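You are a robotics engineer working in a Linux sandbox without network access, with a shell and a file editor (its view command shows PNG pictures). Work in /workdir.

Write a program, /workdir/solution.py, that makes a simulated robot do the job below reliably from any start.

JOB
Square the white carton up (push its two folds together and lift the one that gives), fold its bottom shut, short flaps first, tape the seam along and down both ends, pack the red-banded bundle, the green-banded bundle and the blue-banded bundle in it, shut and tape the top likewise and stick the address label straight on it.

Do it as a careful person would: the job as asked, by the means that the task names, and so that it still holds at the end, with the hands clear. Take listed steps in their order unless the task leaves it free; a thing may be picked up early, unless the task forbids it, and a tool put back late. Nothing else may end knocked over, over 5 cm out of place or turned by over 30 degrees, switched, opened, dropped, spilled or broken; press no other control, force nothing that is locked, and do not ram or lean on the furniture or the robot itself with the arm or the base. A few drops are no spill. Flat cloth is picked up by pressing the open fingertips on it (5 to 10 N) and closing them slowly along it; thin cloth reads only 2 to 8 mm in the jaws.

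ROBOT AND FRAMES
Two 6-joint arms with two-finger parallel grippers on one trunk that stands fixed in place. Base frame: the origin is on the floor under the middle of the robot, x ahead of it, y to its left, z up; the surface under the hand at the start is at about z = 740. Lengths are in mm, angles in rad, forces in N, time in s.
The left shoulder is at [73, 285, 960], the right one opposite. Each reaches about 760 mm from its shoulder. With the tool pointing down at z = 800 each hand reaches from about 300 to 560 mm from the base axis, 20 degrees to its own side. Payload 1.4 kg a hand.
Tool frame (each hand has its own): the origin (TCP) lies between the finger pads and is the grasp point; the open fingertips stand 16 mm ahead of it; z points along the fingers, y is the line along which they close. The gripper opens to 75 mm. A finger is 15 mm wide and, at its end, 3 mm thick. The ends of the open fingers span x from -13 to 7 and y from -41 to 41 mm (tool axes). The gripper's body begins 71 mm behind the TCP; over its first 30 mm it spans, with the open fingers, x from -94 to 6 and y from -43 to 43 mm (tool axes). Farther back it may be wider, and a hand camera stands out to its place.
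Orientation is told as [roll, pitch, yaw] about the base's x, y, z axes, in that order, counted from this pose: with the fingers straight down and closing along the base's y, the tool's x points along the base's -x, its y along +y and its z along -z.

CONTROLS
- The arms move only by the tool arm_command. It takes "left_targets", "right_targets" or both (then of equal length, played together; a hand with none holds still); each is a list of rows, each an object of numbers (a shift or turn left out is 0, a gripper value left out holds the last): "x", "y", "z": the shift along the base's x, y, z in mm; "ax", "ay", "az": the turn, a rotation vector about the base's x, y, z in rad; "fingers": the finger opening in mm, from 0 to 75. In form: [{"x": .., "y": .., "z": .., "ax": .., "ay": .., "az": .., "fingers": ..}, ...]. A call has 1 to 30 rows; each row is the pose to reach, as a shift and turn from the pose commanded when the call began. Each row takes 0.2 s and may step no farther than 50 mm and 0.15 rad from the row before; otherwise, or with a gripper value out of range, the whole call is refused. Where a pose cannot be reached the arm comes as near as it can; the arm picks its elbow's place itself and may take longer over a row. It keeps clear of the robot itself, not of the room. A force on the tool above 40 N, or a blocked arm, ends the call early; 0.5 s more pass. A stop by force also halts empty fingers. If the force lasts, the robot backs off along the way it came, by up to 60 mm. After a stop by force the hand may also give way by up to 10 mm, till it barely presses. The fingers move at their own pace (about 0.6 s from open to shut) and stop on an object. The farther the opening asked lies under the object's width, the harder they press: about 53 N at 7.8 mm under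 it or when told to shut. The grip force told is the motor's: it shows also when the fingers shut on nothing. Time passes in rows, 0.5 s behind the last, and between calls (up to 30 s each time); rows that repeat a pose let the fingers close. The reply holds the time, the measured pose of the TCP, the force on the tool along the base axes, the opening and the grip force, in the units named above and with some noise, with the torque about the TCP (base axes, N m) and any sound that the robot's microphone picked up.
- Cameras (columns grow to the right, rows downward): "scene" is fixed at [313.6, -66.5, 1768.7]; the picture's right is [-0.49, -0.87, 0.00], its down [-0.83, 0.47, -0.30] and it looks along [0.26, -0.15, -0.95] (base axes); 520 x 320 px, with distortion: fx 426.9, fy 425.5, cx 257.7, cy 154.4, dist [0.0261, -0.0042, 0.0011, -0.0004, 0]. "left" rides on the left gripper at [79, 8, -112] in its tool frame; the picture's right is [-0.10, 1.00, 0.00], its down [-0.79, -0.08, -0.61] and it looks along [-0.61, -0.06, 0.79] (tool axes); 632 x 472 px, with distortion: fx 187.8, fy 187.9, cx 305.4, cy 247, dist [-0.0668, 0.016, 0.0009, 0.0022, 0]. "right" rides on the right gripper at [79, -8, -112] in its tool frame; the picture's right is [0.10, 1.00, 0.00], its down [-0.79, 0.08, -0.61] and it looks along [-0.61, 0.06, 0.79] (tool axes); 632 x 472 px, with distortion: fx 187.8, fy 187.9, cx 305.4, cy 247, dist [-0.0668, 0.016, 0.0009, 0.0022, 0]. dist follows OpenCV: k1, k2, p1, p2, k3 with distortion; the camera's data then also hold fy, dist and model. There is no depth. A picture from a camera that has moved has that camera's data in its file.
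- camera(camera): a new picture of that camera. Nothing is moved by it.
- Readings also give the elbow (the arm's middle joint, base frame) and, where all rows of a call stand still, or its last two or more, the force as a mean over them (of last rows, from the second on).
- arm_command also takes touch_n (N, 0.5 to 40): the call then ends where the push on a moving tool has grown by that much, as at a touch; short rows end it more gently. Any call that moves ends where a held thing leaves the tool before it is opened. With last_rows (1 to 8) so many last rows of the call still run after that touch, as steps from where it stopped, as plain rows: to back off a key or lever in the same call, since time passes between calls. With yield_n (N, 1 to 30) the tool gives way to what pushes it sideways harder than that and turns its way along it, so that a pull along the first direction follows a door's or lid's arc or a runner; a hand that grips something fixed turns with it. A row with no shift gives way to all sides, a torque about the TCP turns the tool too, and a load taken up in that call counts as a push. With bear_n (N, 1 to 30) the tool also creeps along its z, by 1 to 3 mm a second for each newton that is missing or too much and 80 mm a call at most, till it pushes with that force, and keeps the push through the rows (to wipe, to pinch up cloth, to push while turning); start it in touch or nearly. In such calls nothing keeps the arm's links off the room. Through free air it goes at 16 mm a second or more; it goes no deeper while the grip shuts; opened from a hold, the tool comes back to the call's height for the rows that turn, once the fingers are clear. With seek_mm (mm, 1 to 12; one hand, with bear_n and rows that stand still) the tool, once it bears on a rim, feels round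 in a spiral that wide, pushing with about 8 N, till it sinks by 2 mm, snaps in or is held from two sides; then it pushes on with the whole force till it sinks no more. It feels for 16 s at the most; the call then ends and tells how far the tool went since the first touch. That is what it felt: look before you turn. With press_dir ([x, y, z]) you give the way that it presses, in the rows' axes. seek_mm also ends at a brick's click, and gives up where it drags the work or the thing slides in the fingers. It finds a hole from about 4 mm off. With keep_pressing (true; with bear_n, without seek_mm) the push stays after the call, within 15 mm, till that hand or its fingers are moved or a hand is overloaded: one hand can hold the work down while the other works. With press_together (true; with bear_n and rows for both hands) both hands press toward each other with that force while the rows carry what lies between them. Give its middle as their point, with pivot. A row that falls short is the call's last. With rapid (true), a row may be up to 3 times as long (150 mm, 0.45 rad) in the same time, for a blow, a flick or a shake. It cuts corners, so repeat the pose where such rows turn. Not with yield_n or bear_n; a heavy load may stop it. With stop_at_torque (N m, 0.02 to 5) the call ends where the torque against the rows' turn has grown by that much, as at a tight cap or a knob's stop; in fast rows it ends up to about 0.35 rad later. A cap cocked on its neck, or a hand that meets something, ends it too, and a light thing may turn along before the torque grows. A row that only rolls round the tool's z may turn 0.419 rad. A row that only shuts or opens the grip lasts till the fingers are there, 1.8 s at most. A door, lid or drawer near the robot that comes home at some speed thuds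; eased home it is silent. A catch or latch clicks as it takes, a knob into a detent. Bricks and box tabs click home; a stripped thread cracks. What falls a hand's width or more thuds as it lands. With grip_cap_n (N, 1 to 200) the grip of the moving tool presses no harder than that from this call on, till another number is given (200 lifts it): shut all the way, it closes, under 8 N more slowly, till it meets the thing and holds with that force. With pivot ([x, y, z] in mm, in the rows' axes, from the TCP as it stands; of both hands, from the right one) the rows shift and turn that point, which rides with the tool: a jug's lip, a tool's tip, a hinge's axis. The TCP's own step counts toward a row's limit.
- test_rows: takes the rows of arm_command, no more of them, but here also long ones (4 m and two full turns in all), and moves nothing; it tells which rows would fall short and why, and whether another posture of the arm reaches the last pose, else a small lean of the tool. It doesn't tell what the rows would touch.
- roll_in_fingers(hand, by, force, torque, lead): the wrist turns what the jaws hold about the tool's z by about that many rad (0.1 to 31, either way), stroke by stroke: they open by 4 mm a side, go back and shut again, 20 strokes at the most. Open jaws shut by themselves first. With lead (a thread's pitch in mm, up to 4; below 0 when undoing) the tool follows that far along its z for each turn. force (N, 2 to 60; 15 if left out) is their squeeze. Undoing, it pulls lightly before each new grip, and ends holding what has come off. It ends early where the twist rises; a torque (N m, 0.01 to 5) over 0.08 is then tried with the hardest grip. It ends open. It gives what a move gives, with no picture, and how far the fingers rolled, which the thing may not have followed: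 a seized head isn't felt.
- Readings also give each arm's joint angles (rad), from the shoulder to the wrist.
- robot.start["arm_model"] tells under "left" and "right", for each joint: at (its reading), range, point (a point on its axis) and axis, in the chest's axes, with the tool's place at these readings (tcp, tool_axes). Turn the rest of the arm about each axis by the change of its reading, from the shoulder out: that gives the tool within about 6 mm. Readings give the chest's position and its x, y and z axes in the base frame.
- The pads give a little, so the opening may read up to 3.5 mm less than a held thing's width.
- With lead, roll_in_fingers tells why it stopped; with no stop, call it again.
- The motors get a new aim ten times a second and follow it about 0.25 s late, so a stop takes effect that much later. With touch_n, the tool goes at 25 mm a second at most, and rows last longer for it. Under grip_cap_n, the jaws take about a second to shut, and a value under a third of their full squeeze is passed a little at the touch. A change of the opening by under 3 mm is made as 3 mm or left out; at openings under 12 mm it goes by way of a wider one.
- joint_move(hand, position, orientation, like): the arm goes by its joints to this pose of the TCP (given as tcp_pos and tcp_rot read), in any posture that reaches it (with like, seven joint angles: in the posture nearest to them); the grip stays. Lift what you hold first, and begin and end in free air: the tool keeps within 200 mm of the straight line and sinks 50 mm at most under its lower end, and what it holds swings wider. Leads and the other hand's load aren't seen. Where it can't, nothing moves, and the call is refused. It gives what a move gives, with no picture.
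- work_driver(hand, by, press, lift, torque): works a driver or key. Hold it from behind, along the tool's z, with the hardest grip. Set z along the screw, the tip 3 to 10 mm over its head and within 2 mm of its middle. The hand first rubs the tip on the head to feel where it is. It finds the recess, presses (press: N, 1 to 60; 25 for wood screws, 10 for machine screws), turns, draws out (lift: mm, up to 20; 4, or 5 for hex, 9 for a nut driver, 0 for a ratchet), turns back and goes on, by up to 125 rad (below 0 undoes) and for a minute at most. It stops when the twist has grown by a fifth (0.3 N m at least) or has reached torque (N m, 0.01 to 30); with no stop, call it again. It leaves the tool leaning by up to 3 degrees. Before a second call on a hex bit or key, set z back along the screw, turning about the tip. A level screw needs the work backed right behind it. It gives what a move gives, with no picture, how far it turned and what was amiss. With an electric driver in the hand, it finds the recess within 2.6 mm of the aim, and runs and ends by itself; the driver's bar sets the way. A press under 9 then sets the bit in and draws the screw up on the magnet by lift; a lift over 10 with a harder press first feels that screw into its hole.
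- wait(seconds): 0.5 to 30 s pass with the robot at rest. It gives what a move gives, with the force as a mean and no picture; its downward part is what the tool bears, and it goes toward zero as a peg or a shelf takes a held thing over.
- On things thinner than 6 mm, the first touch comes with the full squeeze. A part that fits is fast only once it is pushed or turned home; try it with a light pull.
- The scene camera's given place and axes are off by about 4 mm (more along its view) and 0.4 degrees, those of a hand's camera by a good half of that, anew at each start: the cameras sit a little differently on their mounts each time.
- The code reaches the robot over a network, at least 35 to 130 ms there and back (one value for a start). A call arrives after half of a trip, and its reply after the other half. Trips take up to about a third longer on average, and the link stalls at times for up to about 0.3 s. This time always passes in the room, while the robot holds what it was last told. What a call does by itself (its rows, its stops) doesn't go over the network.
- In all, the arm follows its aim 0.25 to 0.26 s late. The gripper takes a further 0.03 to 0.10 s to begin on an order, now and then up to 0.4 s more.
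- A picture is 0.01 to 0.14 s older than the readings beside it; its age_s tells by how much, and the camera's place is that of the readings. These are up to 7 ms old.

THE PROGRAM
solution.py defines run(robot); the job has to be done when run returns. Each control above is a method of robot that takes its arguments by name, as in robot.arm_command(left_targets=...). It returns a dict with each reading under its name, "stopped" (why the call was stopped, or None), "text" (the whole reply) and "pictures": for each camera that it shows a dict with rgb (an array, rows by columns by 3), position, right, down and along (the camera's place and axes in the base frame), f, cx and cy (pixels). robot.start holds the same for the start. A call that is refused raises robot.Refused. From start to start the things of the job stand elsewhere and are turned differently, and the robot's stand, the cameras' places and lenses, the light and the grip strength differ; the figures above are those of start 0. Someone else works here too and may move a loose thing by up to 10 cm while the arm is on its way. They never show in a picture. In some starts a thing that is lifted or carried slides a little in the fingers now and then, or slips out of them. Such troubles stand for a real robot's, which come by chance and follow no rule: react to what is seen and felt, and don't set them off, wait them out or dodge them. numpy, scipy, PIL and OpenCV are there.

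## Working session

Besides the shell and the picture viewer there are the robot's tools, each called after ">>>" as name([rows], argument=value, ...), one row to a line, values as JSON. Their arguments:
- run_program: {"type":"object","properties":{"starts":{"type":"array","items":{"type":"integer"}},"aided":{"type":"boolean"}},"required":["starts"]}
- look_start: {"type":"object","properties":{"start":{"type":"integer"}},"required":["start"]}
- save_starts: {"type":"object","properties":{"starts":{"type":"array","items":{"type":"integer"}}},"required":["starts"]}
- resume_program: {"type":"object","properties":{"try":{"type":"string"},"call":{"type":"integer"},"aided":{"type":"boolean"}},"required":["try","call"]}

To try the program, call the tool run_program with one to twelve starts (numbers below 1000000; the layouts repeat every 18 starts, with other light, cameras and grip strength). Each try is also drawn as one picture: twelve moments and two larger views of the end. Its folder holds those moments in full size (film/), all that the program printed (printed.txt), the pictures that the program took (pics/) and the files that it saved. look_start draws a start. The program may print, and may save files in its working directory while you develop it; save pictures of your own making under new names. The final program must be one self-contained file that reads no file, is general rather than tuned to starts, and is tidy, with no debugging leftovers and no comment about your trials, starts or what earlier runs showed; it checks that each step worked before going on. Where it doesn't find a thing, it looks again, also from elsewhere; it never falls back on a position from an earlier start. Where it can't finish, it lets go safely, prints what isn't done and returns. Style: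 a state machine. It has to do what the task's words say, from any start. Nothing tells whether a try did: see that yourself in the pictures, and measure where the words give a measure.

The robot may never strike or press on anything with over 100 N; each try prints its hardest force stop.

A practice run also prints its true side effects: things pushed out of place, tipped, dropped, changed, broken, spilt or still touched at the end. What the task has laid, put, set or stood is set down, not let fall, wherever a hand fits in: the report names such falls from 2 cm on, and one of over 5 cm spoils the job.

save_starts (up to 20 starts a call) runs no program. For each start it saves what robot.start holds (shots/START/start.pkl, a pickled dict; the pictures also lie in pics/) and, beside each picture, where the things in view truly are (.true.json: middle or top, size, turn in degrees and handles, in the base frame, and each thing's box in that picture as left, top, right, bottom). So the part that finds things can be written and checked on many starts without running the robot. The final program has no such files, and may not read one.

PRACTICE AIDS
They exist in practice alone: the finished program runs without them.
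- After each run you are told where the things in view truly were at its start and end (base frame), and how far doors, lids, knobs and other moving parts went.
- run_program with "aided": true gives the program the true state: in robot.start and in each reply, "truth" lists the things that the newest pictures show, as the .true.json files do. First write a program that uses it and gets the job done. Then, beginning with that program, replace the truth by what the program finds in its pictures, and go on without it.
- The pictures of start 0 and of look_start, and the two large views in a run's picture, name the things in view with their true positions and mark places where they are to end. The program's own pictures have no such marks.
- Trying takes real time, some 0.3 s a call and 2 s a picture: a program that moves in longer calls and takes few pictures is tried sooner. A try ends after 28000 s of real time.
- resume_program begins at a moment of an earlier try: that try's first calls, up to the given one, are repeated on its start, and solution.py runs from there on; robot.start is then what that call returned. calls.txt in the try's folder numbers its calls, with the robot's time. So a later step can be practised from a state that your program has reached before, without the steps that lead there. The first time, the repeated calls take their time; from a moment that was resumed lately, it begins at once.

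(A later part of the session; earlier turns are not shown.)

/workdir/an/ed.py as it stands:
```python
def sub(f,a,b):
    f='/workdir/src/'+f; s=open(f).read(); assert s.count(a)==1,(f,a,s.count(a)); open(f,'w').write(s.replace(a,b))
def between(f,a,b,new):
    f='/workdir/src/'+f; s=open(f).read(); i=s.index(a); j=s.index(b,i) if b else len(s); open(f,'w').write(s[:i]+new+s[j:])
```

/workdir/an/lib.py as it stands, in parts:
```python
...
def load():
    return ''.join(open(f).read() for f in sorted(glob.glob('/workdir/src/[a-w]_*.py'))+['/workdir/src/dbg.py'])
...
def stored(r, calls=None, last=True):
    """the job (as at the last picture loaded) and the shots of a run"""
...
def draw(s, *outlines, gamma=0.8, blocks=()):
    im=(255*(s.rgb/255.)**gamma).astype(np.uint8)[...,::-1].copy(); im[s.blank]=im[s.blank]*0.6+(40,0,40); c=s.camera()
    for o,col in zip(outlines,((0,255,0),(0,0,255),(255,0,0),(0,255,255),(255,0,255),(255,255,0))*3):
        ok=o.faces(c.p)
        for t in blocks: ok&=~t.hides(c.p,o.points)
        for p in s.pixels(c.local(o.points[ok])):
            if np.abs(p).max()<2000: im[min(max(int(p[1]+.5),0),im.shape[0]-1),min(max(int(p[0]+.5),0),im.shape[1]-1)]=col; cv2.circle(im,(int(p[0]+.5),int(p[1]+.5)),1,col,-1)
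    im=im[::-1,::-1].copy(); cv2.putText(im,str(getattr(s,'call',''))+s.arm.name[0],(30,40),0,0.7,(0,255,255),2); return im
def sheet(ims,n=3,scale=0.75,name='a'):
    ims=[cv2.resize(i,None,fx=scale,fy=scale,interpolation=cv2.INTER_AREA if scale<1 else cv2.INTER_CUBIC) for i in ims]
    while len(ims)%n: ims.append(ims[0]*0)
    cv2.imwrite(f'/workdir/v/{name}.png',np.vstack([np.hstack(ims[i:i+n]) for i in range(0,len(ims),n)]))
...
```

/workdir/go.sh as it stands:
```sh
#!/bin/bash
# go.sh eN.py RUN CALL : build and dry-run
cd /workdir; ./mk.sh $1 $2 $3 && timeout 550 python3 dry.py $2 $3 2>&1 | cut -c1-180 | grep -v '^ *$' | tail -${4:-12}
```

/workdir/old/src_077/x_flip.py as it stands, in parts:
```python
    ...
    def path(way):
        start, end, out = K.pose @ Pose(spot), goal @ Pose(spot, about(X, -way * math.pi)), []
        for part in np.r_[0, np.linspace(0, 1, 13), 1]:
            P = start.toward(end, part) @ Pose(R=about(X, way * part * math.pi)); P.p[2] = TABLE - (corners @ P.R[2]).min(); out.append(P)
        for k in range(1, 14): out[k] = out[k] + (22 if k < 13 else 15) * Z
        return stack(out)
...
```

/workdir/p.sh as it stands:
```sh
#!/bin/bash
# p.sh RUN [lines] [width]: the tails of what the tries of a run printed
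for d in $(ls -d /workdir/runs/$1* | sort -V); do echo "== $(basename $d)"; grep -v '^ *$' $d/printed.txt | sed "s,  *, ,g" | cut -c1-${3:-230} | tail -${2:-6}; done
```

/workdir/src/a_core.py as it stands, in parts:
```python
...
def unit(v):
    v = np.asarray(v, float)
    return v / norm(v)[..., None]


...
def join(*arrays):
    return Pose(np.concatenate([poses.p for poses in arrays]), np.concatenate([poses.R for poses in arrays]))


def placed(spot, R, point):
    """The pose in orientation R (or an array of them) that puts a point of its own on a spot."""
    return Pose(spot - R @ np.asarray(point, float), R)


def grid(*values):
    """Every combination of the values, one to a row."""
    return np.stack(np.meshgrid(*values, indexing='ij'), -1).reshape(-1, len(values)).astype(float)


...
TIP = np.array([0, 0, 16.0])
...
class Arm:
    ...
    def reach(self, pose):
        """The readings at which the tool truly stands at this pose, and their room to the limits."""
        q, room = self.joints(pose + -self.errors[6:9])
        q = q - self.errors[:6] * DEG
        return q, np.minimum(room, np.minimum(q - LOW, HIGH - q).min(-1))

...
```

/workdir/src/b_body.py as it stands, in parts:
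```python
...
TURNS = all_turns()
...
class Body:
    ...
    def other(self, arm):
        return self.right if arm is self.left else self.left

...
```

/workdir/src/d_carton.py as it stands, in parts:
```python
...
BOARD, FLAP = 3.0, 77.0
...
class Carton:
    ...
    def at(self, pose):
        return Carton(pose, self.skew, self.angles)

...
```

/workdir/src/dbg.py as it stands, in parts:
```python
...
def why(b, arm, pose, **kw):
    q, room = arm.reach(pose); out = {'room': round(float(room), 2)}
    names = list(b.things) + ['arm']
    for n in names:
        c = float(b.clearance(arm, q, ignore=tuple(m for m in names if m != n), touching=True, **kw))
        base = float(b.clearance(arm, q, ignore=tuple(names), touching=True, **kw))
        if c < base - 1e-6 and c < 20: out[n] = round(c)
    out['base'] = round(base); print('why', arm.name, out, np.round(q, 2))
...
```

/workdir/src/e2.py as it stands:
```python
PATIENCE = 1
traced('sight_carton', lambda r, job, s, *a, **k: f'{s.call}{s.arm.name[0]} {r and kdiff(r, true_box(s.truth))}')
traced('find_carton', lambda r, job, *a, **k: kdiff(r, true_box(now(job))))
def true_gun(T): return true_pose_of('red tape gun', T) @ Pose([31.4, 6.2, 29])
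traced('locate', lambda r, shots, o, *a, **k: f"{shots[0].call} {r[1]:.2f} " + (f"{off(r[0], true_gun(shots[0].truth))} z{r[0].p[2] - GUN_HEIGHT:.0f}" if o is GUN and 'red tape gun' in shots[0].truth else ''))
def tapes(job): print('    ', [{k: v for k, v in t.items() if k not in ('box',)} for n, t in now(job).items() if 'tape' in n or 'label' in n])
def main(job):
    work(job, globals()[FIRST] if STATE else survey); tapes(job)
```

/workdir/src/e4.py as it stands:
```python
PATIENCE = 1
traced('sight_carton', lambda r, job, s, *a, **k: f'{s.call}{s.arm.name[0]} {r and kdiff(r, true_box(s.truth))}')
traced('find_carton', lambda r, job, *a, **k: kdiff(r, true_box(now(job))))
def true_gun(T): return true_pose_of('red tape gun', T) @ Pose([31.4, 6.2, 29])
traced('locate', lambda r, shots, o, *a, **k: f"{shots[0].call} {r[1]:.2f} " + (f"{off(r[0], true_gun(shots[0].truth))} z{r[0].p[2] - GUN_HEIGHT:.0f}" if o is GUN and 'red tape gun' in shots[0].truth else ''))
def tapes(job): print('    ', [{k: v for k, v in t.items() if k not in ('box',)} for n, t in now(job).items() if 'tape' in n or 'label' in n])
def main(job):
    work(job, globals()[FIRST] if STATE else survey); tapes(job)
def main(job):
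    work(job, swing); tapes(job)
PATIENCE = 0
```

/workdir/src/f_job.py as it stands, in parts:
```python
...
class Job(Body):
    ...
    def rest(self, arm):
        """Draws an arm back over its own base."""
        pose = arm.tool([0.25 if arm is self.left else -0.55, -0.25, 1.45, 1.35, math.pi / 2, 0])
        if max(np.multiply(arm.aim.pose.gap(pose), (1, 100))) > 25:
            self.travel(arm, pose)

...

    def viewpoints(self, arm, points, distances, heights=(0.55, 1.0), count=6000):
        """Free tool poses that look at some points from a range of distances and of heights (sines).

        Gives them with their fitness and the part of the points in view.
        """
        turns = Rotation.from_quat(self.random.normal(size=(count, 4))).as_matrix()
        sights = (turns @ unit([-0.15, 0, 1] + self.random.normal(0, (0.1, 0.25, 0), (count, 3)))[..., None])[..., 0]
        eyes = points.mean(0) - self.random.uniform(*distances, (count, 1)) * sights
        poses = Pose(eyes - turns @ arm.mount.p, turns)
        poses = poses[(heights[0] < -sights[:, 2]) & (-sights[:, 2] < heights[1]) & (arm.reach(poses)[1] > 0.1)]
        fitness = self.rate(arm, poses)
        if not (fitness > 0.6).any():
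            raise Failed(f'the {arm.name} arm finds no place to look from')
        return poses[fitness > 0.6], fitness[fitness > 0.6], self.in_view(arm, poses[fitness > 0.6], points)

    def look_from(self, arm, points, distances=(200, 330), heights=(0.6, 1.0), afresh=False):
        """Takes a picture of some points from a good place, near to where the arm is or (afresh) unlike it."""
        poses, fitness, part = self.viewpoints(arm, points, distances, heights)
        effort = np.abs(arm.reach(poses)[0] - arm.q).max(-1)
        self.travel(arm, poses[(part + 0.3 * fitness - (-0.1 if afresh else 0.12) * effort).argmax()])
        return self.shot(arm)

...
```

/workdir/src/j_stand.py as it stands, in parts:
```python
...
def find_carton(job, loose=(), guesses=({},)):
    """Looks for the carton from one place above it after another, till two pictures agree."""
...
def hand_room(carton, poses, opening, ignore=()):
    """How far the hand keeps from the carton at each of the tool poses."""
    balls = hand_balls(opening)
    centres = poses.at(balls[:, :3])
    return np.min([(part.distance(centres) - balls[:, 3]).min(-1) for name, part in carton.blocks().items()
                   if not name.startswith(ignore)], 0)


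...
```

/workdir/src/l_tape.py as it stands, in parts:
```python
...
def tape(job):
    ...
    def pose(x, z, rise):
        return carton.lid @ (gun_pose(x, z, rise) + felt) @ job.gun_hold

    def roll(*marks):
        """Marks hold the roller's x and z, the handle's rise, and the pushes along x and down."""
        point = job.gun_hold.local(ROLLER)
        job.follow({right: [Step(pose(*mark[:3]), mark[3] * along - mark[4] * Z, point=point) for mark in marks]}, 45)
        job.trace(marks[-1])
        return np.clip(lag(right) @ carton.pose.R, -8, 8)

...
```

```bash
cd /workdir && cat > an/h4.py <<'EOF'
exec(open('/workdir/an/lib.py').read())
exec(load())
job,shots=stored('091',[333]); arm=job.right; carton=job.carton
wall=carton.wall('back'); out=wall.R[:,2]
for up in (0,30,42):
    poses=placed(wall.at([0, up, BOARD + 4]) + 90 * carton.pose.R[:, 0], TURNS, TIP)
    h=hand_room(carton,poses,0); q,room=arm.reach(poses); q2,room2=arm.reach(poses+20*out)
    ok=(room>0)&(room2>0); print(up, ok.sum(), (h>-4).sum(), (ok&(h>-4)).sum(), h[ok].max(), poses.p[0])
    for k in np.argsort(-(np.minimum(h,0)/10+np.minimum(room2,0.15)/0.15))[:3]: print(poses.R[k,:,2], h[k]); why(job,arm,poses[k]+20*out,opening=0)
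EOF
python3 an/h4.py
```

```text
0 314 790 1 -2.601053234787924 [ 564.3  -239.55  851.58]
[ 0.13  0.94 -0.31] -4.979278139373311
why right {'room': 0.19, 'leaflet': 7, 'carton right wall': 12, 'carton back wall': 13, 'base': 64} [-0.24  1.31  0.8   1.35  0.3   1.74]
[ 0.31  0.84 -0.45] -5.167820923772874
why right {'room': 0.42, 'leaflet': 12, 'carton right wall': 10, 'carton right flap 1': 13, 'carton front flap 1': 14, 'carton back wall': 13, 'carton back flap 1': 17, 'base': 67} [-0.22  1.12  1.    0.78  0.45  0.67]
[ 0.31  0.84 -0.45] -5.945625493006265
why right {'room': 0.41, 'leaflet': 12, 'carton right wall': 8, 'carton back wall': 10, 'base': 73} [-0.23  1.08  1.13  0.71  0.45  1.17]
30 310 832 2 -2.601053234787924 [ 564.3  -239.55  881.58]
[ 0.3  -0.19 -0.94] -4.073666450292216
why right {'room': 0.16, 'base': 80} [ 0.27  1.02  0.64  1.26  1.81 -0.84]
[ 0.32 -0.41 -0.85] -4.374113523620167
why right {'room': 0.27, 'arm': 2, 'base': 83} [0.21 0.94 0.75 1.23 2.03 1.13]
[ 0.3  -0.19 -0.94] -4.390667569937874
why right {'room': 0.33, 'arm': 16, 'base': 84} [0.12 0.9  0.82 1.17 1.77 1.11]
42 307 1025 58 -2.3919081707350216 [ 564.3  -239.55  893.58]
[ 0.26  0.56 -0.78] -2.3919081707350216
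why right {'room': 0.51, 'base': 94} [-0.01  0.77  1.05  1.03  0.94 -1.39]
[ 0.53 -0.44 -0.73] -2.434927912185471
why right {'room': 0.82, 'carton left flap 1': 11, 'carton front flap 1': 18, 'carton back flap 1': 3, 'arm': -16, 'base': 105} [0.25 0.66 1.3  0.72 2.14 0.99]
[ 0.24  0.32 -0.92] -2.5095905028111867
why right {'room': 0.4, 'base': 86} [ 0.09  0.82  0.92  1.14  1.24 -1.39]
```

```bash
cd /workdir && cat > /tmp/e.py <<'EOF'
import sys; sys.path.insert(0,'/workdir/an')
from ed import *
between('l_tape.py',"    poses = join(*(placed(wall.at([0, up","    ways = join(",'''    poses = join(*(placed(wall.at([0, up, BOARD + 10]) + 90 * carton.pose.R[:, 0], TURNS, TIP) for up in (0, 30)))
    gaps = hand_room(carton, poses, 0)
    poses = (poses + -gaps[:, None] * out)[gaps > -1]
''')
EOF
python3 /tmp/e.py; ./go.sh e4.py 091 333 40 | cut -c1-150 | head -4
```

```text
state of call (333, 'take_gun')
[333] -> swing t=592 real=0
   [333] swing [-0.9 -0.2  0.6  0.6  0.2 -0.2 -0.5 -0.6 -1.5 -1.7 -0.4 -0.9 -1.4] -12.0 | [ 459. -175.  866.] yaw -72  th 93 L90 R90 F90 B90 b3 | l0,0
   [333] -3.329903654805501 [ 0.19 -0.6  -0.77] | [ 459. -175.  866.] yaw -72  th 93 L90 R90 F90 B90 b3 | l0,0,0 r0,0,0
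```

```bash
cd /workdir && cat > an/h4.py <<'EOF'
exec(open('/workdir/an/lib.py').read())
exec(load())
job,shots=stored('091',[333]); arm=job.right; carton=job.carton
wall=carton.wall('back'); out=wall.R[:,2]
for up in (0,30,42):
    poses=placed(wall.at([0, up, BOARD + 10]) + 90 * carton.pose.R[:, 0], TURNS, TIP)
    h=hand_room(carton,poses,0); poses=poses+-h[:,None]*out; q,room=arm.reach(poses); q2,room2=arm.reach(poses+20*out)
    ok=(room>0)&(room2>0); print(up, ok.sum(), np.sort(h[ok])[::-1][:20])
    for k in np.flatnonzero(ok)[np.argsort(-h[ok])[:3]]: print(poses.R[k,:,2], h[k]); why(job,arm,poses[k]+20*out,opening=0)
EOF
python3 an/h4.py
```

```text
0 300 [-2.5  -3.47 -4.38 -4.63 -4.74 -5.33 -5.69 -5.73 -6.09 -6.11 -6.17 -7.01 -7.01 -7.23 -7.34 -7.39 -7.47 -7.66 -7.85 -7.97]
[ 0.26  0.96 -0.1 ] -2.4993693261828662
why right {'room': 0.05, 'leaflet': -25, 'base': 72} [-0.23  1.28  0.88  0.57  0.09  0.41]
[ 0.26  0.96 -0.1 ] -3.4703963923690697
why right {'room': 0.05, 'leaflet': -18, 'carton right wall': 15, 'carton back wall': 17, 'base': 42} [-0.23  1.2   1.24  0.32  0.08  1.95]
[ 0.26  0.96 -0.1 ] -4.376072734896454
why right {'room': 0.05, 'leaflet': -9, 'carton right wall': 18, 'carton back wall': 20, 'base': 67} [-0.22  1.19  0.97  0.51  0.09 -0.06]
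30 306 [-2.5  -2.73 -3.37 -3.47 -3.48 -3.73 -4.01 -4.08 -4.09 -4.13 -4.19 -4.22 -4.24 -4.28 -4.32 -4.34 -4.36 -4.38 -4.38 -4.4 ]
[ 0.26  0.96 -0.1 ] -2.4993693261828662
why right {'room': 0.05, 'leaflet': -10, 'base': 66} [-0.23  1.22  0.88  0.63  0.09  0.41]
[ 0.32 -0.41 -0.85] -2.726748799182019
why right {'room': 0.4, 'base': 87} [0.21 0.85 0.93 1.13 2.03 1.64]
[ 0.26  0.56 -0.78] -3.371239478194618
why right {'room': 0.28, 'base': 89} [-0.02  0.96  0.77  1.13  0.94 -0.88]
42 305 [ 1.5   1.5   1.31  0.9   0.86  0.72  0.56  0.29  0.03 -0.1  -0.52 -1.   -1.12 -1.28 -1.3  -1.36 -1.37 -1.59 -1.63 -1.64]
[ 0.32 -0.41 -0.85] 1.5041587316294507
why right {'room': 0.26, 'carton back wall': 18, 'carton back flap 1': 18, 'arm': -11, 'base': 82} [ 0.36  1.01  0.75  1.25  2.06 -1.33]
[ 0.32 -0.41 -0.85] 1.5041587316294507
why right {'room': 0.37, 'base': 86} [0.21 0.83 0.93 1.16 2.03 1.64]
[ 0.32 -0.41 -0.85] 1.307911381595538
why right {'room': 0.11, 'arm': 11, 'base': 78} [0.21 1.   0.59 1.33 2.03 1.13]
```

```bash
cd /workdir && cat > /tmp/e.py <<'EOF'
import sys; sys.path.insert(0,'/workdir/an')
from ed import *
sub('l_tape.py',"[gaps > -1]","[gaps > -6]")
sub('l_tape.py',"for up in (0, 30)))","for up in (0, 28)))")
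EOF
python3 /tmp/e.py; ./go.sh e4.py 091 333 40 | cut -c1-150 | head -4
```

```text
state of call (333, 'take_gun')
[333] -> swing t=592 real=0
   [333] swing [-0.9 -0.2  0.6  0.6  0.2 -0.2 -0.5 -0.6 -1.5 -1.7 -0.4 -0.9 -1.4] -12.0 | [ 459. -175.  866.] yaw -72  th 93 L90 R90 F90 B90 b3 | l0,0
   [333] 0.9550371835030952 [ 0.3  -0.19 -0.94] | [ 459. -175.  866.] yaw -72  th 93 L90 R90 F90 B90 b3 | l0,0,0 r0,0,0
```

```bash
cd /workdir && sed -i 's/return np.clip(lag(right) @ carton.pose.R, -8, 8)/return np.clip(lag(right) @ carton.pose.R, -12, 12)/' src/l_tape.py && sed -i "s/^def tapes(job): .*/def tapes(job): print('    ', [{k: v for k, v in t.items() if k not in ('box', 'handles')} for n, t in now(job).items() if 'tape' in n])/" src/e2.py src/e4.py && cat >> src/e4.py <<'EOF'
def check_tape(job):
    job.rest(job.left); find_carton(job); tapes(job)
EOF
./go.sh e4.py 091 333 3 | cut -c1-100
```

```text
state of call (333, 'take_gun')
     []
     []
end 393
```

>>> resume_program(try="091_start6", call=333, aided=true)

```text
start 6: the program ran to its end; ended at 765 s after 74 calls; force stops 0; side effects: bundle red is still touched; bundle green is still touched; bundle blue is still touched; picture: runs/092_start6/film.png
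truly, at the start (base frame, mm): red-banded bundle middle [506.0, -210.0, 757.0], turned -76.0 degrees; white carton inside top [280.0, -216.0, 818.0], turned -135.0 degrees; green-banded bundle middle [407.0, -18.0, 757.0], turned 102.0 degrees; blue-banded bundle middle [508.0, 81.0, 757.0], turned -119.0 degrees; address label middle [590.0, -110.0, 815.0], turned -135.0 degrees; white carton front top flap middle [374.0, -310.0, 742.0], turned to 0.0 degrees (shut 90.0, open 0.0); white carton back top flap middle [268.0, -416.0, 751.0], turned to 0.0 degrees (shut 90.0, open 0.0); white carton left top flap middle [396.0, -283.0, 748.0], turned to 0.0 degrees (shut 90.0, open 0.0); white carton back wall middle [205.0, -354.0, 751.0], turned to 178.0 degrees (shut 90.0, open 0.0); white carton left wall middle [336.0, -223.0, 748.0], turned to 2.0 degrees (shut 90.0, open 0.0); carton leaflet middle [505.0, -547.0, 873.0], turned -135.0 degrees; white carton left bottom flap middle [276.0, -163.0, 748.0], turned to 0.0 degrees (shut 90.0, open 0.0); white carton front bottom flap middle [248.0, -185.0, 742.0], turned to 0.0 degrees (shut 90.0, open 0.0); white carton back bottom flap middle [142.0, -291.0, 751.0], turned to 0.0 degrees (shut 90.0, open 0.0); red tape gun middle [30.0, -548.0, 769.0], turned -35.0 degrees; label feeder middle [609.0, -128.0, 777.0], turned -135.0 degrees
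truly, at the end (base frame, mm): white carton middle [513.0, -183.0, 866.0], turned 95.0 degrees; red-banded bundle middle [77.0, -105.0, 873.0], turned -15.0 degrees; white carton inside top [436.0, -190.0, 911.0], turned 95.0 degrees; green-banded bundle middle [77.0, -10.0, 873.0], turned 165.0 degrees; blue-banded bundle middle [80.0, 84.0, 873.0], turned -15.0 degrees; address label middle [590.0, -110.0, 815.0], turned -135.0 degrees; white carton back bottom flap middle [398.0, -200.0, 917.0], turned to 90.2 degrees (shut 90.0, open 0.0); white carton left bottom flap middle [441.0, -267.0, 913.0], turned to 89.9 degrees (shut 90.0, open 0.0); white carton back wall middle [360.0, -203.0, 866.0], turned to 87.6 degrees (shut 90.0, open 0.0); white carton right bottom flap middle [431.0, -120.0, 913.0], turned to 89.9 degrees (shut 90.0, open 0.0); white carton front bottom flap middle [475.0, -186.0, 917.0], turned to 90.3 degrees (shut 90.0, open 0.0); white carton left wall middle [446.0, -305.0, 866.0], turned to 92.4 degrees (shut 90.0, open 0.0); white carton right wall middle [426.0, -82.0, 866.0], turned to 92.4 degrees (shut 90.0, open 0.0); white carton back top flap middle [361.0, -203.0, 778.0], turned to 0.5 degrees (shut 90.0, open 0.0); white carton right top flap middle [426.0, -82.0, 782.0], turned to 0.0 degrees (shut 90.0, open 0.0); carton leaflet middle [505.0, -547.0, 873.0], turned -135.0 degrees
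truly, parts that move: white carton front top flap turns from 90 (shut) to 0 (open) degrees: 0 at the start, 0 to 3.1 on the way, 3.1 at the end; white carton back top flap turns from 90 (shut) to 0 (open) degrees: 0 at the start, 0 to 5 on the way, 0.5 at the end; white carton left top flap turns from 90 (shut) to 0 (open) degrees: 0 at the start, 0 to 0 on the way, 0 at the end; white carton back wall turns from 90 (shut) to 0 (open) degrees: 178 at the start, 87.6 to 178 on the way, 87.6 at the end; white carton left wall turns from 90 (shut) to 0 (open) degrees: 2 at the start, 2 to 92.4 on the way, 92.4 at the end; white carton left bottom flap turns from 90 (shut) to 0 (open) degrees: 0 at the start, 0 to 96.6 on the way, 89.9 at the end; white carton front bottom flap turns from 90 (shut) to 0 (open) degrees: 0 at the start, -1.5 to 90.3 on the way, 90.3 at the end; white carton back bottom flap turns from 90 (shut) to 0 (open) degrees: 0 at the start, -1.4 to 90.3 on the way, 90.2 at the end
```

```bash
cd /workdir && ./p.sh 092 60 160
```

```text
== 092_start6
[333] -> swing t=592 real=105
 [333] swing [-0.9 -0.2 0.6 0.6 0.2 -0.2 -0.5 -0.6 -1.5 -1.7 -0.4 -0.9 -1.4] -12.0 | [ 459. -175. 865.] yaw -72 th 93 L90 R90 F90 B90 b3 | l-7,2,-1 r-2,1,-1
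 [333] 0.9550371835030952 [ 0.3 -0.19 -0.94] | [ 459. -175. 865.] yaw -72 th 93 L90 R90 F90 B90 b3 | l-7,2,-1 r-2,1,-1
 [339] swung | [ 434. -186. 865.] yaw -82 th 88 L90 R90 F90 B90 f5 b3 | l-2,-4,-2 r-3,-1,-1
 sight_carton 342r (0 -2 2 y0.2 s-3 0 0 3 -6)
 sight_carton 345r (-4 -2 2 y-0.1 s-1 0 0 2 -5)
 find_carton (0 -3 2 y0.1 s-2 0 0 5 -6)
[345] -> swing t=0 real=157
 [345] swing [-2.1 -1.5 -0.8 -0.1 0.4 0.4 0.4 -0.1 -0.5 -0.6 -1.3 -1.7 -0.4] -2.0 | [ 435. -186. 865.] yaw -82 th 88 L90 R90 F90 B90 f4 b3 | l-2,-4,-2 r-1,0,0
[345] -> take_gun t=0 real=157
 locate 347 0.78 (4 -3 1.5) z0
 locate 350 0.84 (5 -2 1.2) z6
 [358] hold 0.76 [-78.99 -25.28 -5.53] [ 0.04 -0.54 -0.85] | [ 436. -186. 865.] yaw -82 th 88 L90 R90 F90 B90 f3 b3 | l-1,-3,-2 r0,2,-5
[358] -> tape t=0 real=208
 [361] hold 0.93 [-77.43 -24.48 -10.1 ] [-0.12 -4. 0.52] | [ 436. -186. 865.] yaw -82 th 88 L90 R90 F90 B90 f3 b3 | l-1,-3,-2 r1,-0,-3
 [362] (140, -45, 85, 0, 0) | [ 436. -186. 865.] yaw -82 th 88 L90 R90 F90 B90 f3 b3 | l-1,-3,-2 r-1,-1,-1
 [365] (np.float64(125.5), -45, 85, -3, 0) | [ 438. -186. 865.] yaw -82 th 88 L90 R90 F90 B90 b3 | l0,-3,-2 r-5,-2,-1
 [366] (np.float64(125.5), -45, 85, -7, 0) | [ 438. -186. 866.] yaw -82 th 88 L90 R90 F90 B90 b3 | l0,-3,-2 r-5,-2,-0
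 [367] (np.float64(125.5), -13, 85, -6.5, -1) | [ 439. -185. 867.] yaw -82 th 88 L90 R90 F90 B90 b3 | l-1,-1,-2 r-2,2,1
 [369] (104, 22, 82, 0, 0) | [ 439. -184. 867.] yaw -82 th 88 L90 R90 F90 B90 b3 | l-1,-1,-2 r1,-2,-2
 [370] (104, 15.5, 82, 0, 7) | [ 438. -186. 866.] yaw -83 th 88 L90 R90 F90 B90 b3 | l-1,-1,-2 r2,-8,-8
 [371] (25, 15.5, 82, -1, 7) | [ 437. -186. 866.] yaw -82 th 88 L90 R90 F90 B90 b3 | l-1,-1,-2 r-1,1,0
 [375] (-104, 15.5, 18, -1, 7) | [ 437. -183. 868.] yaw -82 th 88 L90 R90 F90 B90 b3 | l2,-0,-1 r-4,3,0
 [376] (-133, -21, -10, 0, 0) | [ 438. -186. 866.] yaw -83 th 88 L90 R90 F90 B90 b3 | l2,-0,-1 r3,-2,2
 [379] steady 25.18913552202136 | [ 438. -186. 866.] yaw -83 th 88 L90 R90 F90 B90 b3 | l2,-0,-1 r-1,1,0
 [385] (np.float64(-125.5), -21, -10, 6.5, 0) | [ 438. -186. 866.] yaw -83 th 88 L90 R90 F90 B90 b3 | l-6,-3,-0 r6,-5,-5
 [386] (np.float64(-125.5), -63, 0, 6.5, 1) | [ 436. -189. 866.] yaw -85 th 88 L90 R90 F90 B90 b3 | l-6,-3,-0 r8,-5,-5
 [387] (np.float64(-125.5), -63, 0, 0, 0) | [ 436. -189. 866.] yaw -85 th 88 L90 R90 F90 B90 b3 | l-6,-3,-0 r3,-1,-4
 [390] (np.float64(-125.5), -63, 52, 0, 0) | [ 436. -193. 866.] yaw -85 th 88 L90 R90 F90 B90 b3 | l1,5,2 r-1,-2,-3
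 [391] (-190, -30, 35, 0, 0) | [ 436. -193. 866.] yaw -85 th 88 L90 R90 F90 B90 b3 | l1,5,2 r1,-1,-2
[391] -> put_gun_down t=722 real=378
 [394] hold 0.86 [-77.11 -25.25 -12.66] [ 0.06 -1.58 -0.51] | no box | l5,-0,2 r-1,2,0
[399] -> check_tape t=743 real=409
 sight_carton 401r (-2 -0 2 y0.3 s-1 0 0 4 -6)
 sight_carton 404r None
 sight_carton 407r (-0 -0 2 y-0.5 s1 0 1 5 -6)
 find_carton (-1 -0 2 y-0.2 s0 -0 0 5 -6)
 []
 []
end 407
```

```bash
cd /workdir && cat > an/h5.py <<'EOF'
# h5.py RUN calls...: raw pictures, flipped
exec(open('/workdir/an/lib.py').read())
exec(load())
job,shots=stored(sys.argv[1],[int(a) for a in sys.argv[2:]])
sheet([draw(s,gamma=1.0) for s in shots],min(3,len(shots)),0.8)
EOF
python3 an/h5.py 092 401 404 407; ls runs/092_start6/film | head -20
```

```text
00_517s.png
01_546s.png
02_546s.png
03_575s.png
04_605s.png
05_637s.png
06_637s.png
07_671s.png
08_707s.png
09_747s.png
10_747s.png
11_765s.png
```

View /workdir/v/a.png

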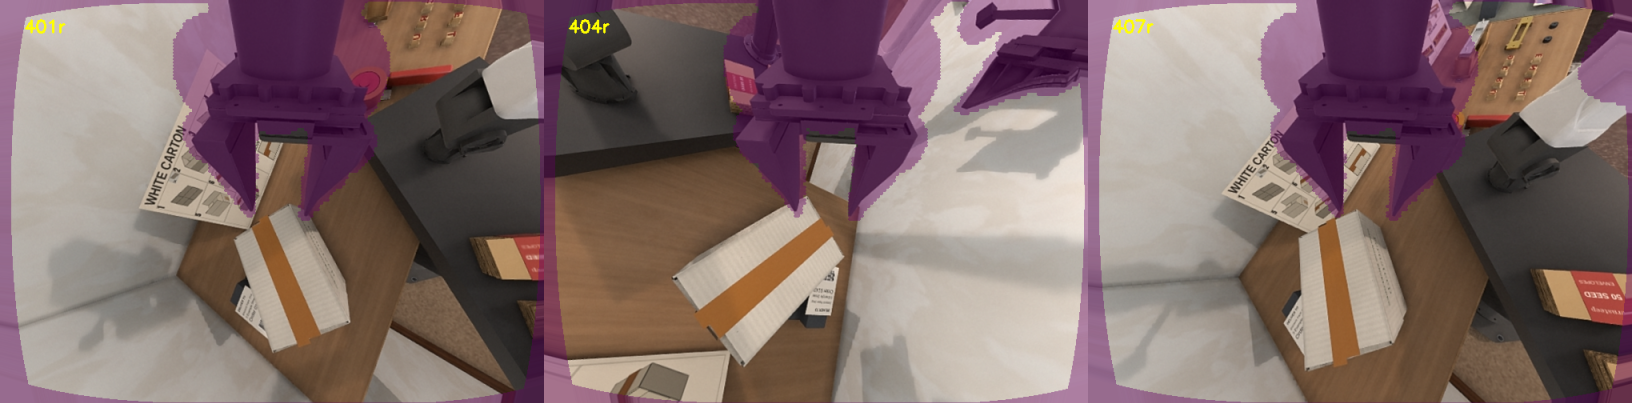

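View /workdir/runs/092_start6/film.png

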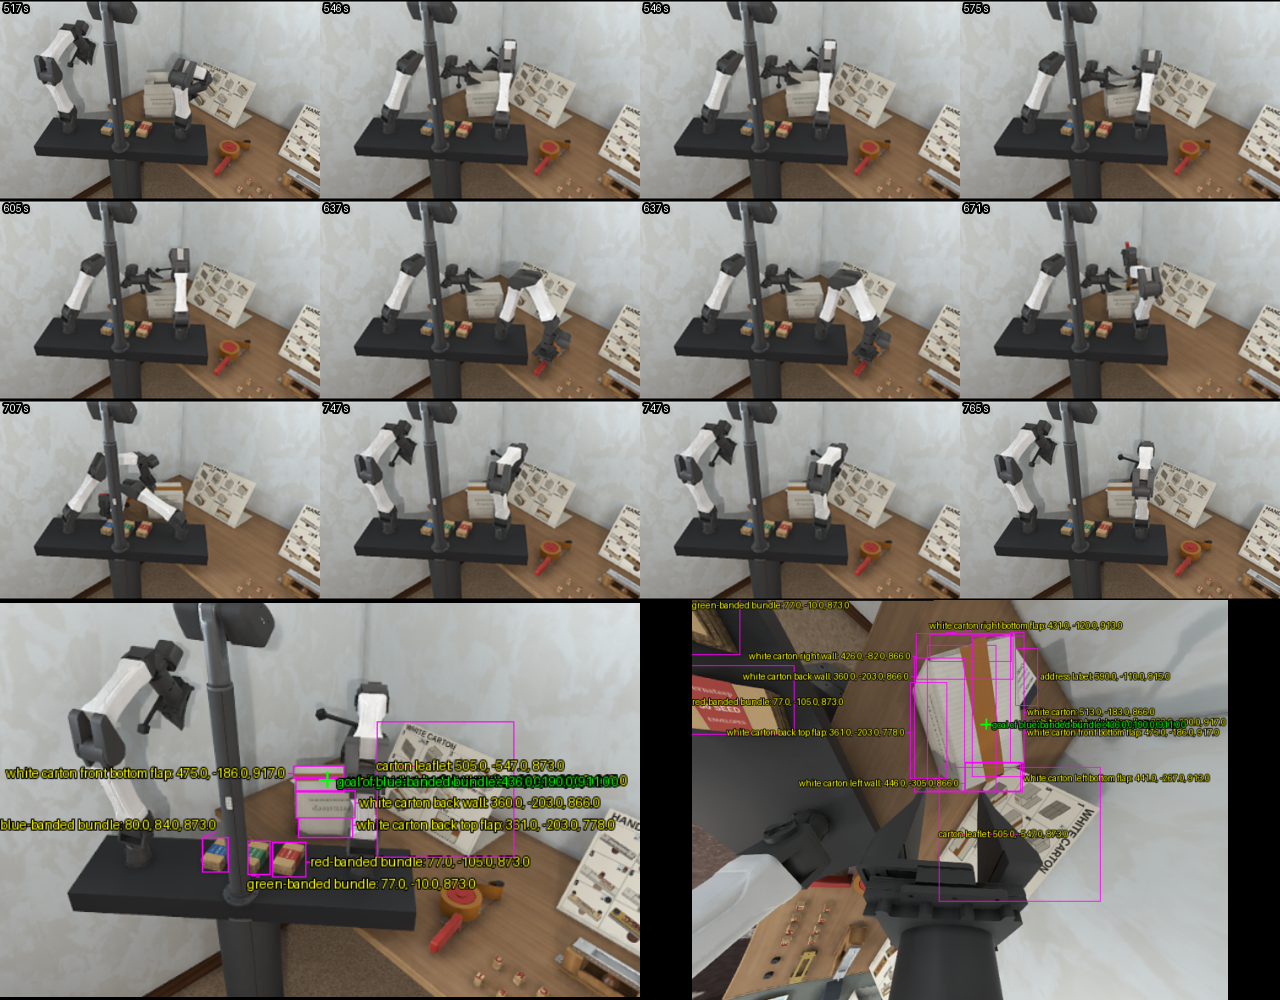

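```bash
cd /workdir && sed -n 1,140p src/c_see.py
```

```text
# ---------------------------------------------------------------- seeing

def whiteness(rgb):
    return rgb.min(-1) / 80


def hues(rgb):
    """How much redder, and how much bluer, than green each pixel is."""
    logs = np.log(rgb + 10)
    return logs[..., 0] - logs[..., 1], logs[..., 2] - logs[..., 1]


def unlettered(values):
    """Fills in the thin white lettering on a coloured ground."""
    return cv2.morphologyEx(values, cv2.MORPH_CLOSE, np.ones((5, 5)))


def redness(rgb):
    red, blue = hues(rgb)
    return unlettered(np.maximum(red + 0.35 * np.minimum(blue, 0), 0.15))


def greenness(rgb):
    red, blue = hues(rgb)
    return unlettered(1.5 * np.maximum(-red - np.maximum(blue, 0), -0.1))


def blueness(rgb):
    return unlettered(np.maximum(-warmth(rgb), -0.2))


def warmth(rgb):
    red, blue = hues(rgb)
    return red - blue


def middle(values):
    """The median of those values that are known; NaN if there are too few."""
    values = np.ravel(values)
    return np.median(values[np.isfinite(values)]) if np.isfinite(values).sum() > 2 else np.nan


def mount_of(arm, picture):
    """The camera's pose in the tool frame."""
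    return arm.read.inverse() @ Pose(picture['position'], axes(picture['along'], x=np.array(picture['right'])))


class Shot:
    """A picture from a hand's camera, freed of its distortion, with the robot itself blanked out."""

    def __init__(self, body, arm, picture):
        self.arm, self.bent, self.mount, self.layers = arm, arm.bent(), mount_of(arm, picture), {}
        lens = np.array([[picture['f'], 0, picture['cx']], [0, picture['fy'], picture['cy']], [0, 0, 1]])
        self.lens = lens + [[0, 0, 24], [0, 0, 16], [0, 0, 0]]
        height, width = picture['rgb'].shape[:2]
        self.size = (width + 48, height + 32)
        u, v = cv2.initUndistortRectifyMap(lens, np.array(picture['dist'], float), None, self.lens, self.size,
                                           cv2.CV_32FC1)
        self.rgb = cv2.remap(picture['rgb'], u, v, cv2.INTER_CUBIC, borderMode=cv2.BORDER_REPLICATE)
        self.blank = (u < 2) | (u > width - 3) | (v < 2) | (v > height - 3) | self.robot_in_view(body)
        self.blank[[0, -1]] = self.blank[:, [0, -1]] = True

    def robot_in_view(self, body):
        camera = self.camera()
        rows, columns = (np.arange(1.5, n, 4) for n in self.size[::-1])
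        rays = unit(grid(rows, columns, [1])[:, [1, 0, 2]] @ np.linalg.inv(self.lens).T)
        covered = np.zeros(len(rays), bool)
        for arm in body.arms:
            centres, radii = arm.balls(arm.q, arm.opening)
            centres, radii = camera.local(centres), radii + (4 if arm is self.arm else 10)
            apart = norm(centres)
            far = apart > radii + 26
            covered |= (rays @ centres[far].T > np.sqrt(apart[far] ** 2 - radii[far] ** 2)).any(-1)
        return cv2.resize(covered.reshape(len(rows), -1).astype(np.uint8), self.size) > 0

    def camera(self, errors=None):
        errors = self.arm.errors if errors is None else errors
        return (self.arm.true_pose(self.bent, errors) @ self.mount).nudged(errors[9:])

    def pixels(self, local):
        """Pixels of points in the camera's frame; those behind it come out far outside the picture."""
        depth = np.maximum(local[..., 2:], 1e-3)
        return local[..., :2] / depth * np.diag(self.lens)[:2] + self.lens[:2, 2]

    def layer(self, colour, blur):
        """A measure of colour at each pixel; NaN where the picture is blank."""
        if (colour, blur) not in self.layers:
            values = colour(cv2.GaussianBlur(self.rgb.astype(np.float32), (0, 0), 0.6))
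            self.layers[colour, blur] = np.where(self.blank, np.nan, cv2.GaussianBlur(values, (0, 0), blur or 0.1))
        return self.layers[colour, blur]

    def pick(self, colour, pixels, blur=1):
        u, v = (np.clip(pixels[..., k] + 0.5, 0, self.size[k] - 1).astype(np.int32) for k in (0, 1))
        return self.layer(colour, blur)[v, u]

    def colour_at(self, colour, points, blocks=()):
        """The colour at which points show; NaN where they are hidden."""
        camera = self.camera()
        values = self.pick(colour, self.pixels(camera.local(points)))
        for thing in (SHELF, *blocks):
            values[thing.hides(camera.p, points)] = np.nan
        return values

    def trace(self, outline, camera):
        """Where the points of an outline show, and the outward normals of their edges in the picture."""
        at, ahead, beside = (self.pixels(camera.local(outline.points + d)) for d in (0, outline.along, outline.out))
        normal = unit((ahead - at)[:, ::-1] * [1, -1] + 1e-9)
        return at, normal * np.sign(((beside - at) * normal).sum(-1))[:, None]

    def edges(self, outline, camera, radius, blocks=()):
        """Seeks the steepest fall of colour across an outline, within a radius in pixels.

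        Gives the numbers of the points for which one is found, its pixels and normals, and how many were in view.
        """
        at, normal = self.trace(outline, camera)
        shown = outline.faces(camera.p) & np.isfinite(self.pick(outline.colour, at, 0))
        for thing in (SHELF, *blocks):
            shown &= ~thing.hides(camera.p, outline.points)
        index, steps = np.flatnonzero(shown), span(radius + 0.75, 0.25)
        line = at[index, None] + steps[:, None] * normal[index, None]
        values = map_coordinates(self.layer(outline.colour, 0), [line[..., 1], line[..., 0]], order=1, cval=np.nan)
        fall, steps = np.nan_to_num(values[:, :-6] - values[:, 6:]), steps[3:-3]
        peak, top = fall.argmax(1), fall.max(1)
        weight = np.clip(fall - 0.7 * top[:, None], 0, None) * (np.abs(steps - steps[peak][:, None]) < 2)
        found = at[index] + ((weight * steps).sum(1) / (weight.sum(1) + 1e-9))[:, None] * normal[index]
        good = (top > 0.14) & (peak > 0) & (peak < len(steps) - 1)
        return index[good], found[good], normal[index[good]], len(index)


class Outline:
    """Points on the edges at which a colour falls off.

    Each comes with the way along its edge, the way out of its face, that face's normal, and the normal of
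    a like face across the edge (or zero), which has to be turned away for the edge to show.
    """

    def __init__(self, colour, rows):
        self.colour, self.rows = colour, np.reshape(rows, (-1, 5, 3))
```

```bash
cd /workdir && cat > /tmp/e.py <<'EOF'
import sys; sys.path.insert(0,'/workdir/an')
from ed import *
between('f_job.py',"    def viewpoints(","        turns = Rotation.from_quat",'''    def viewpoints(self, arm, points, distances, slant=0.55, side=Z, count=6000):
        """Free tool poses that look at some points from a range of distances and from one side, up to a cosine.

        Gives them with their fitness and the part of the points in view.
        """
''')
sub('f_job.py',"poses = poses[(heights[0] < -sights[:, 2]) & (-sights[:, 2] < heights[1]) & (arm.reach(poses)[1] > 0.1)]","poses = poses[(-sights @ side > slant) & (arm.reach(poses)[1] > 0.1)]")
sub('f_job.py',"distances=(200, 330), heights=(0.6, 1.0), afresh=False):","distances=(200, 330), slant=0.6, afresh=False, side=Z):")
sub('f_job.py',"self.viewpoints(arm, points, distances, heights)","self.viewpoints(arm, points, distances, slant, side)")
EOF
python3 /tmp/e.py; grep -n "look_from\|viewpoints" src/[a-w]_*.py | cut -c1-190
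```

```text
src/f_job.py:74:    def viewpoints(self, arm, points, distances, slant=0.55, side=Z, count=6000):
src/f_job.py:89:    def look_from(self, arm, points, distances=(200, 330), slant=0.6, afresh=False, side=Z):
src/f_job.py:91:        poses, fitness, part = self.viewpoints(arm, points, distances, slant, side)
src/g_survey.py:70:    poses, _, part = job.viewpoints(arm, job.flat.at(FLAT.points[::8]), (200, 430), (0.45, 1), 15000)
src/h_bundles.py:49:    found = locate_bundle([job.look_from(arm, pose.at(FOOT + 20 * Z))], colour, pose, 130)
src/i_open.py:36:    shot = job.shot(arm) if arm else job.look_from(job.right, job.flat.at(FLAT_RIM), (260, 400), (0.75, 1))
src/j_stand.py:27:        shot = job.look_from(job.right, corners, (210, 340), (0.65, 1), number > 0)
src/l_gun.py:49:    shot = job.look_from(job.right, last.at(GUN.points[::4]), (220, 330), (0.75, 1))
```

```bash
cd /workdir && sed -i 's/(0.45, 1), 15000)/0.45, count=15000)/' src/g_survey.py && sed -i 's/(260, 400), (0.75, 1))/(260, 400), 0.75)/' src/i_open.py && sed -i 's/(210, 340), (0.65, 1), number/(210, 340), 0.65, number/' src/j_stand.py && sed -i 's/(220, 330), (0.75, 1))/(220, 330), 0.75)/' src/l_gun.py && cp src/e2.py src/e4.py && cat >> src/e4.py <<'EOF'
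PATIENCE = 0
def check_tape(job):
    carton = job.carton
    for arm, side in ((job.left, 'left'), (job.right, 'right')):
        wall = carton.wall(side)
        job.rest(job.other(arm))
        job.look_from(arm, wall.at(grid((-40, 0, 40), (-30, 10, 50), [12])), (110, 200), 0.85, side=unit(wall.R[:, 2] + 0.6 * Z))
        job.look_from(arm, wall.at(grid((-40, 0, 40), (-30, 10, 50), [12])), (110, 200), 0.9, side=unit(0.3 * wall.R[:, 2] + 0.3 * Z - carton.pose.R[:, 1]))
EOF
./go.sh e4.py 092 399 5 | cut -c1-100
```

```text
state of call (399, 'check_tape')
[399] -> check_tape t=743 real=0
     [{'name': 'red tape gun', 'centre': [28.0, -553.0, 769.0], 'size': [307.0, 125.0, 58.0], 'yaw':
end 409
```

>>> resume_program(try="092_start6", call=399, aided=true)

```text
start 6: the program ran to its end; ended at 763 s after 10 calls; force stops 0; side effects: bundle red is still touched; bundle green is still touched; bundle blue is still touched; picture: runs/093_start6/film.png
truly, at the start (base frame, mm): red-banded bundle middle [506.0, -210.0, 757.0], turned -76.0 degrees; white carton inside top [280.0, -216.0, 818.0], turned -135.0 degrees; green-banded bundle middle [407.0, -18.0, 757.0], turned 102.0 degrees; blue-banded bundle middle [508.0, 81.0, 757.0], turned -119.0 degrees; address label middle [590.0, -110.0, 815.0], turned -135.0 degrees; white carton front top flap middle [374.0, -310.0, 742.0], turned to 0.0 degrees (shut 90.0, open 0.0); white carton back top flap middle [268.0, -416.0, 751.0], turned to 0.0 degrees (shut 90.0, open 0.0); white carton left top flap middle [396.0, -283.0, 748.0], turned to 0.0 degrees (shut 90.0, open 0.0); white carton back wall middle [205.0, -354.0, 751.0], turned to 178.0 degrees (shut 90.0, open 0.0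); white carton left wall middle [336.0, -223.0, 748.0], turned to 2.0 degrees (shut 90.0, open 0.0); carton leaflet middle [505.0, -547.0, 873.0], turned -135.0 degrees; white carton left bottom flap middle [276.0, -163.0, 748.0], turned to 0.0 degrees (shut 90.0, open 0.0); white carton front bottom flap middle [248.0, -185.0, 742.0], turned to 0.0 degrees (shut 90.0, open 0.0); white carton back bottom flap middle [142.0, -291.0, 751.0], turned to 0.0 degrees (shut 90.0, open 0.0); red tape gun middle [30.0, -548.0, 769.0], turned -35.0 degrees; label feeder middle [609.0, -128.0, 777.0], turned -135.0 degrees
truly, at the end (base frame, mm): red-banded bundle middle [77.0, -105.0, 873.0], turned -15.0 degrees; white carton inside top [436.0, -190.0, 911.0], turned 95.0 degrees; green-banded bundle middle [77.0, -10.0, 873.0], turned 165.0 degrees; blue-banded bundle middle [80.0, 84.0, 873.0], turned -15.0 degrees; address label middle [590.0, -110.0, 815.0], turned -135.0 degrees; white carton left bottom flap middle [441.0, -267.0, 913.0], turned to 89.9 degrees (shut 90.0, open 0.0); white carton left wall middle [446.0, -305.0, 866.0], turned to 92.4 degrees (shut 90.0, open 0.0); white carton back bottom flap middle [398.0, -200.0, 917.0], turned to 90.2 degrees (shut 90.0, open 0.0); white carton front bottom flap middle [475.0, -186.0, 917.0], turned to 90.3 degrees (shut 90.0, open 0.0); white carton back wall middle [360.0, -203.0, 866.0], turned to 87.6 degrees (shut 90.0, open 0.0); white carton left top flap middle [446.0, -305.0, 782.0], turned to 0.0 degrees (shut 90.0, open 0.0); white carton right bottom flap middle [431.0, -120.0, 913.0], turned to 89.9 degrees (shut 90.0, open 0.0); white carton back top flap middle [361.0, -203.0, 778.0], turned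 to 0.5 degrees (shut 90.0, open 0.0); carton leaflet middle [505.0, -547.0, 873.0], turned -135.0 degrees; white carton right wall middle [426.0, -82.0, 866.0], turned to 92.4 degrees (shut 90.0, open 0.0); white carton right top flap middle [426.0, -82.0, 782.0], turned to 0.0 degrees (shut 90.0, open 0.0)
truly, parts that move: white carton front top flap turns from 90 (shut) to 0 (open) degrees: 0 at the start, 0 to 0 on the way, 0 at the end; white carton back top flap turns from 90 (shut) to 0 (open) degrees: 0 at the start, 0 to 5 on the way, 0.5 at the end; white carton left top flap turns from 90 (shut) to 0 (open) degrees: 0 at the start, 0 to 0 on the way, 0 at the end; white carton back wall turns from 90 (shut) to 0 (open) degrees: 178 at the start, 87.6 to 178 on the way, 87.6 at the end; white carton left wall turns from 90 (shut) to 0 (open) degrees: 2 at the start, 2 to 92.4 on the way, 92.4 at the end; white carton left bottom flap turns from 90 (shut) to 0 (open) degrees: 0 at the start, 0 to 90 on the way, 89.9 at the end; white carton front bottom flap turns from 90 (shut) to 0 (open) degrees: 0 at the start, 0 to 90.3 on the way, 90.3 at the end; white carton back bottom flap turns from 90 (shut) to 0 (open) degrees: 0 at the start, 0 to 90.3 on the way, 90.2 at the end
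```

```bash
cd /workdir && cat > an/h5.py <<'EOF'
# h5.py RUN [calls...]: raw pictures, flipped
exec(open('/workdir/an/lib.py').read())
exec(load())
job,shots=stored(sys.argv[1],[int(a) for a in sys.argv[2:]] or None)
print([s.call for s in shots])
sheet([draw(s,gamma=1.0) for s in shots],2 if len(shots)==4 else min(3,len(shots)),1.0 if len(shots) in (1,2,4) else 0.75)
EOF
python3 an/h5.py 093
```

```text
[402, 404, 407, 409]
```

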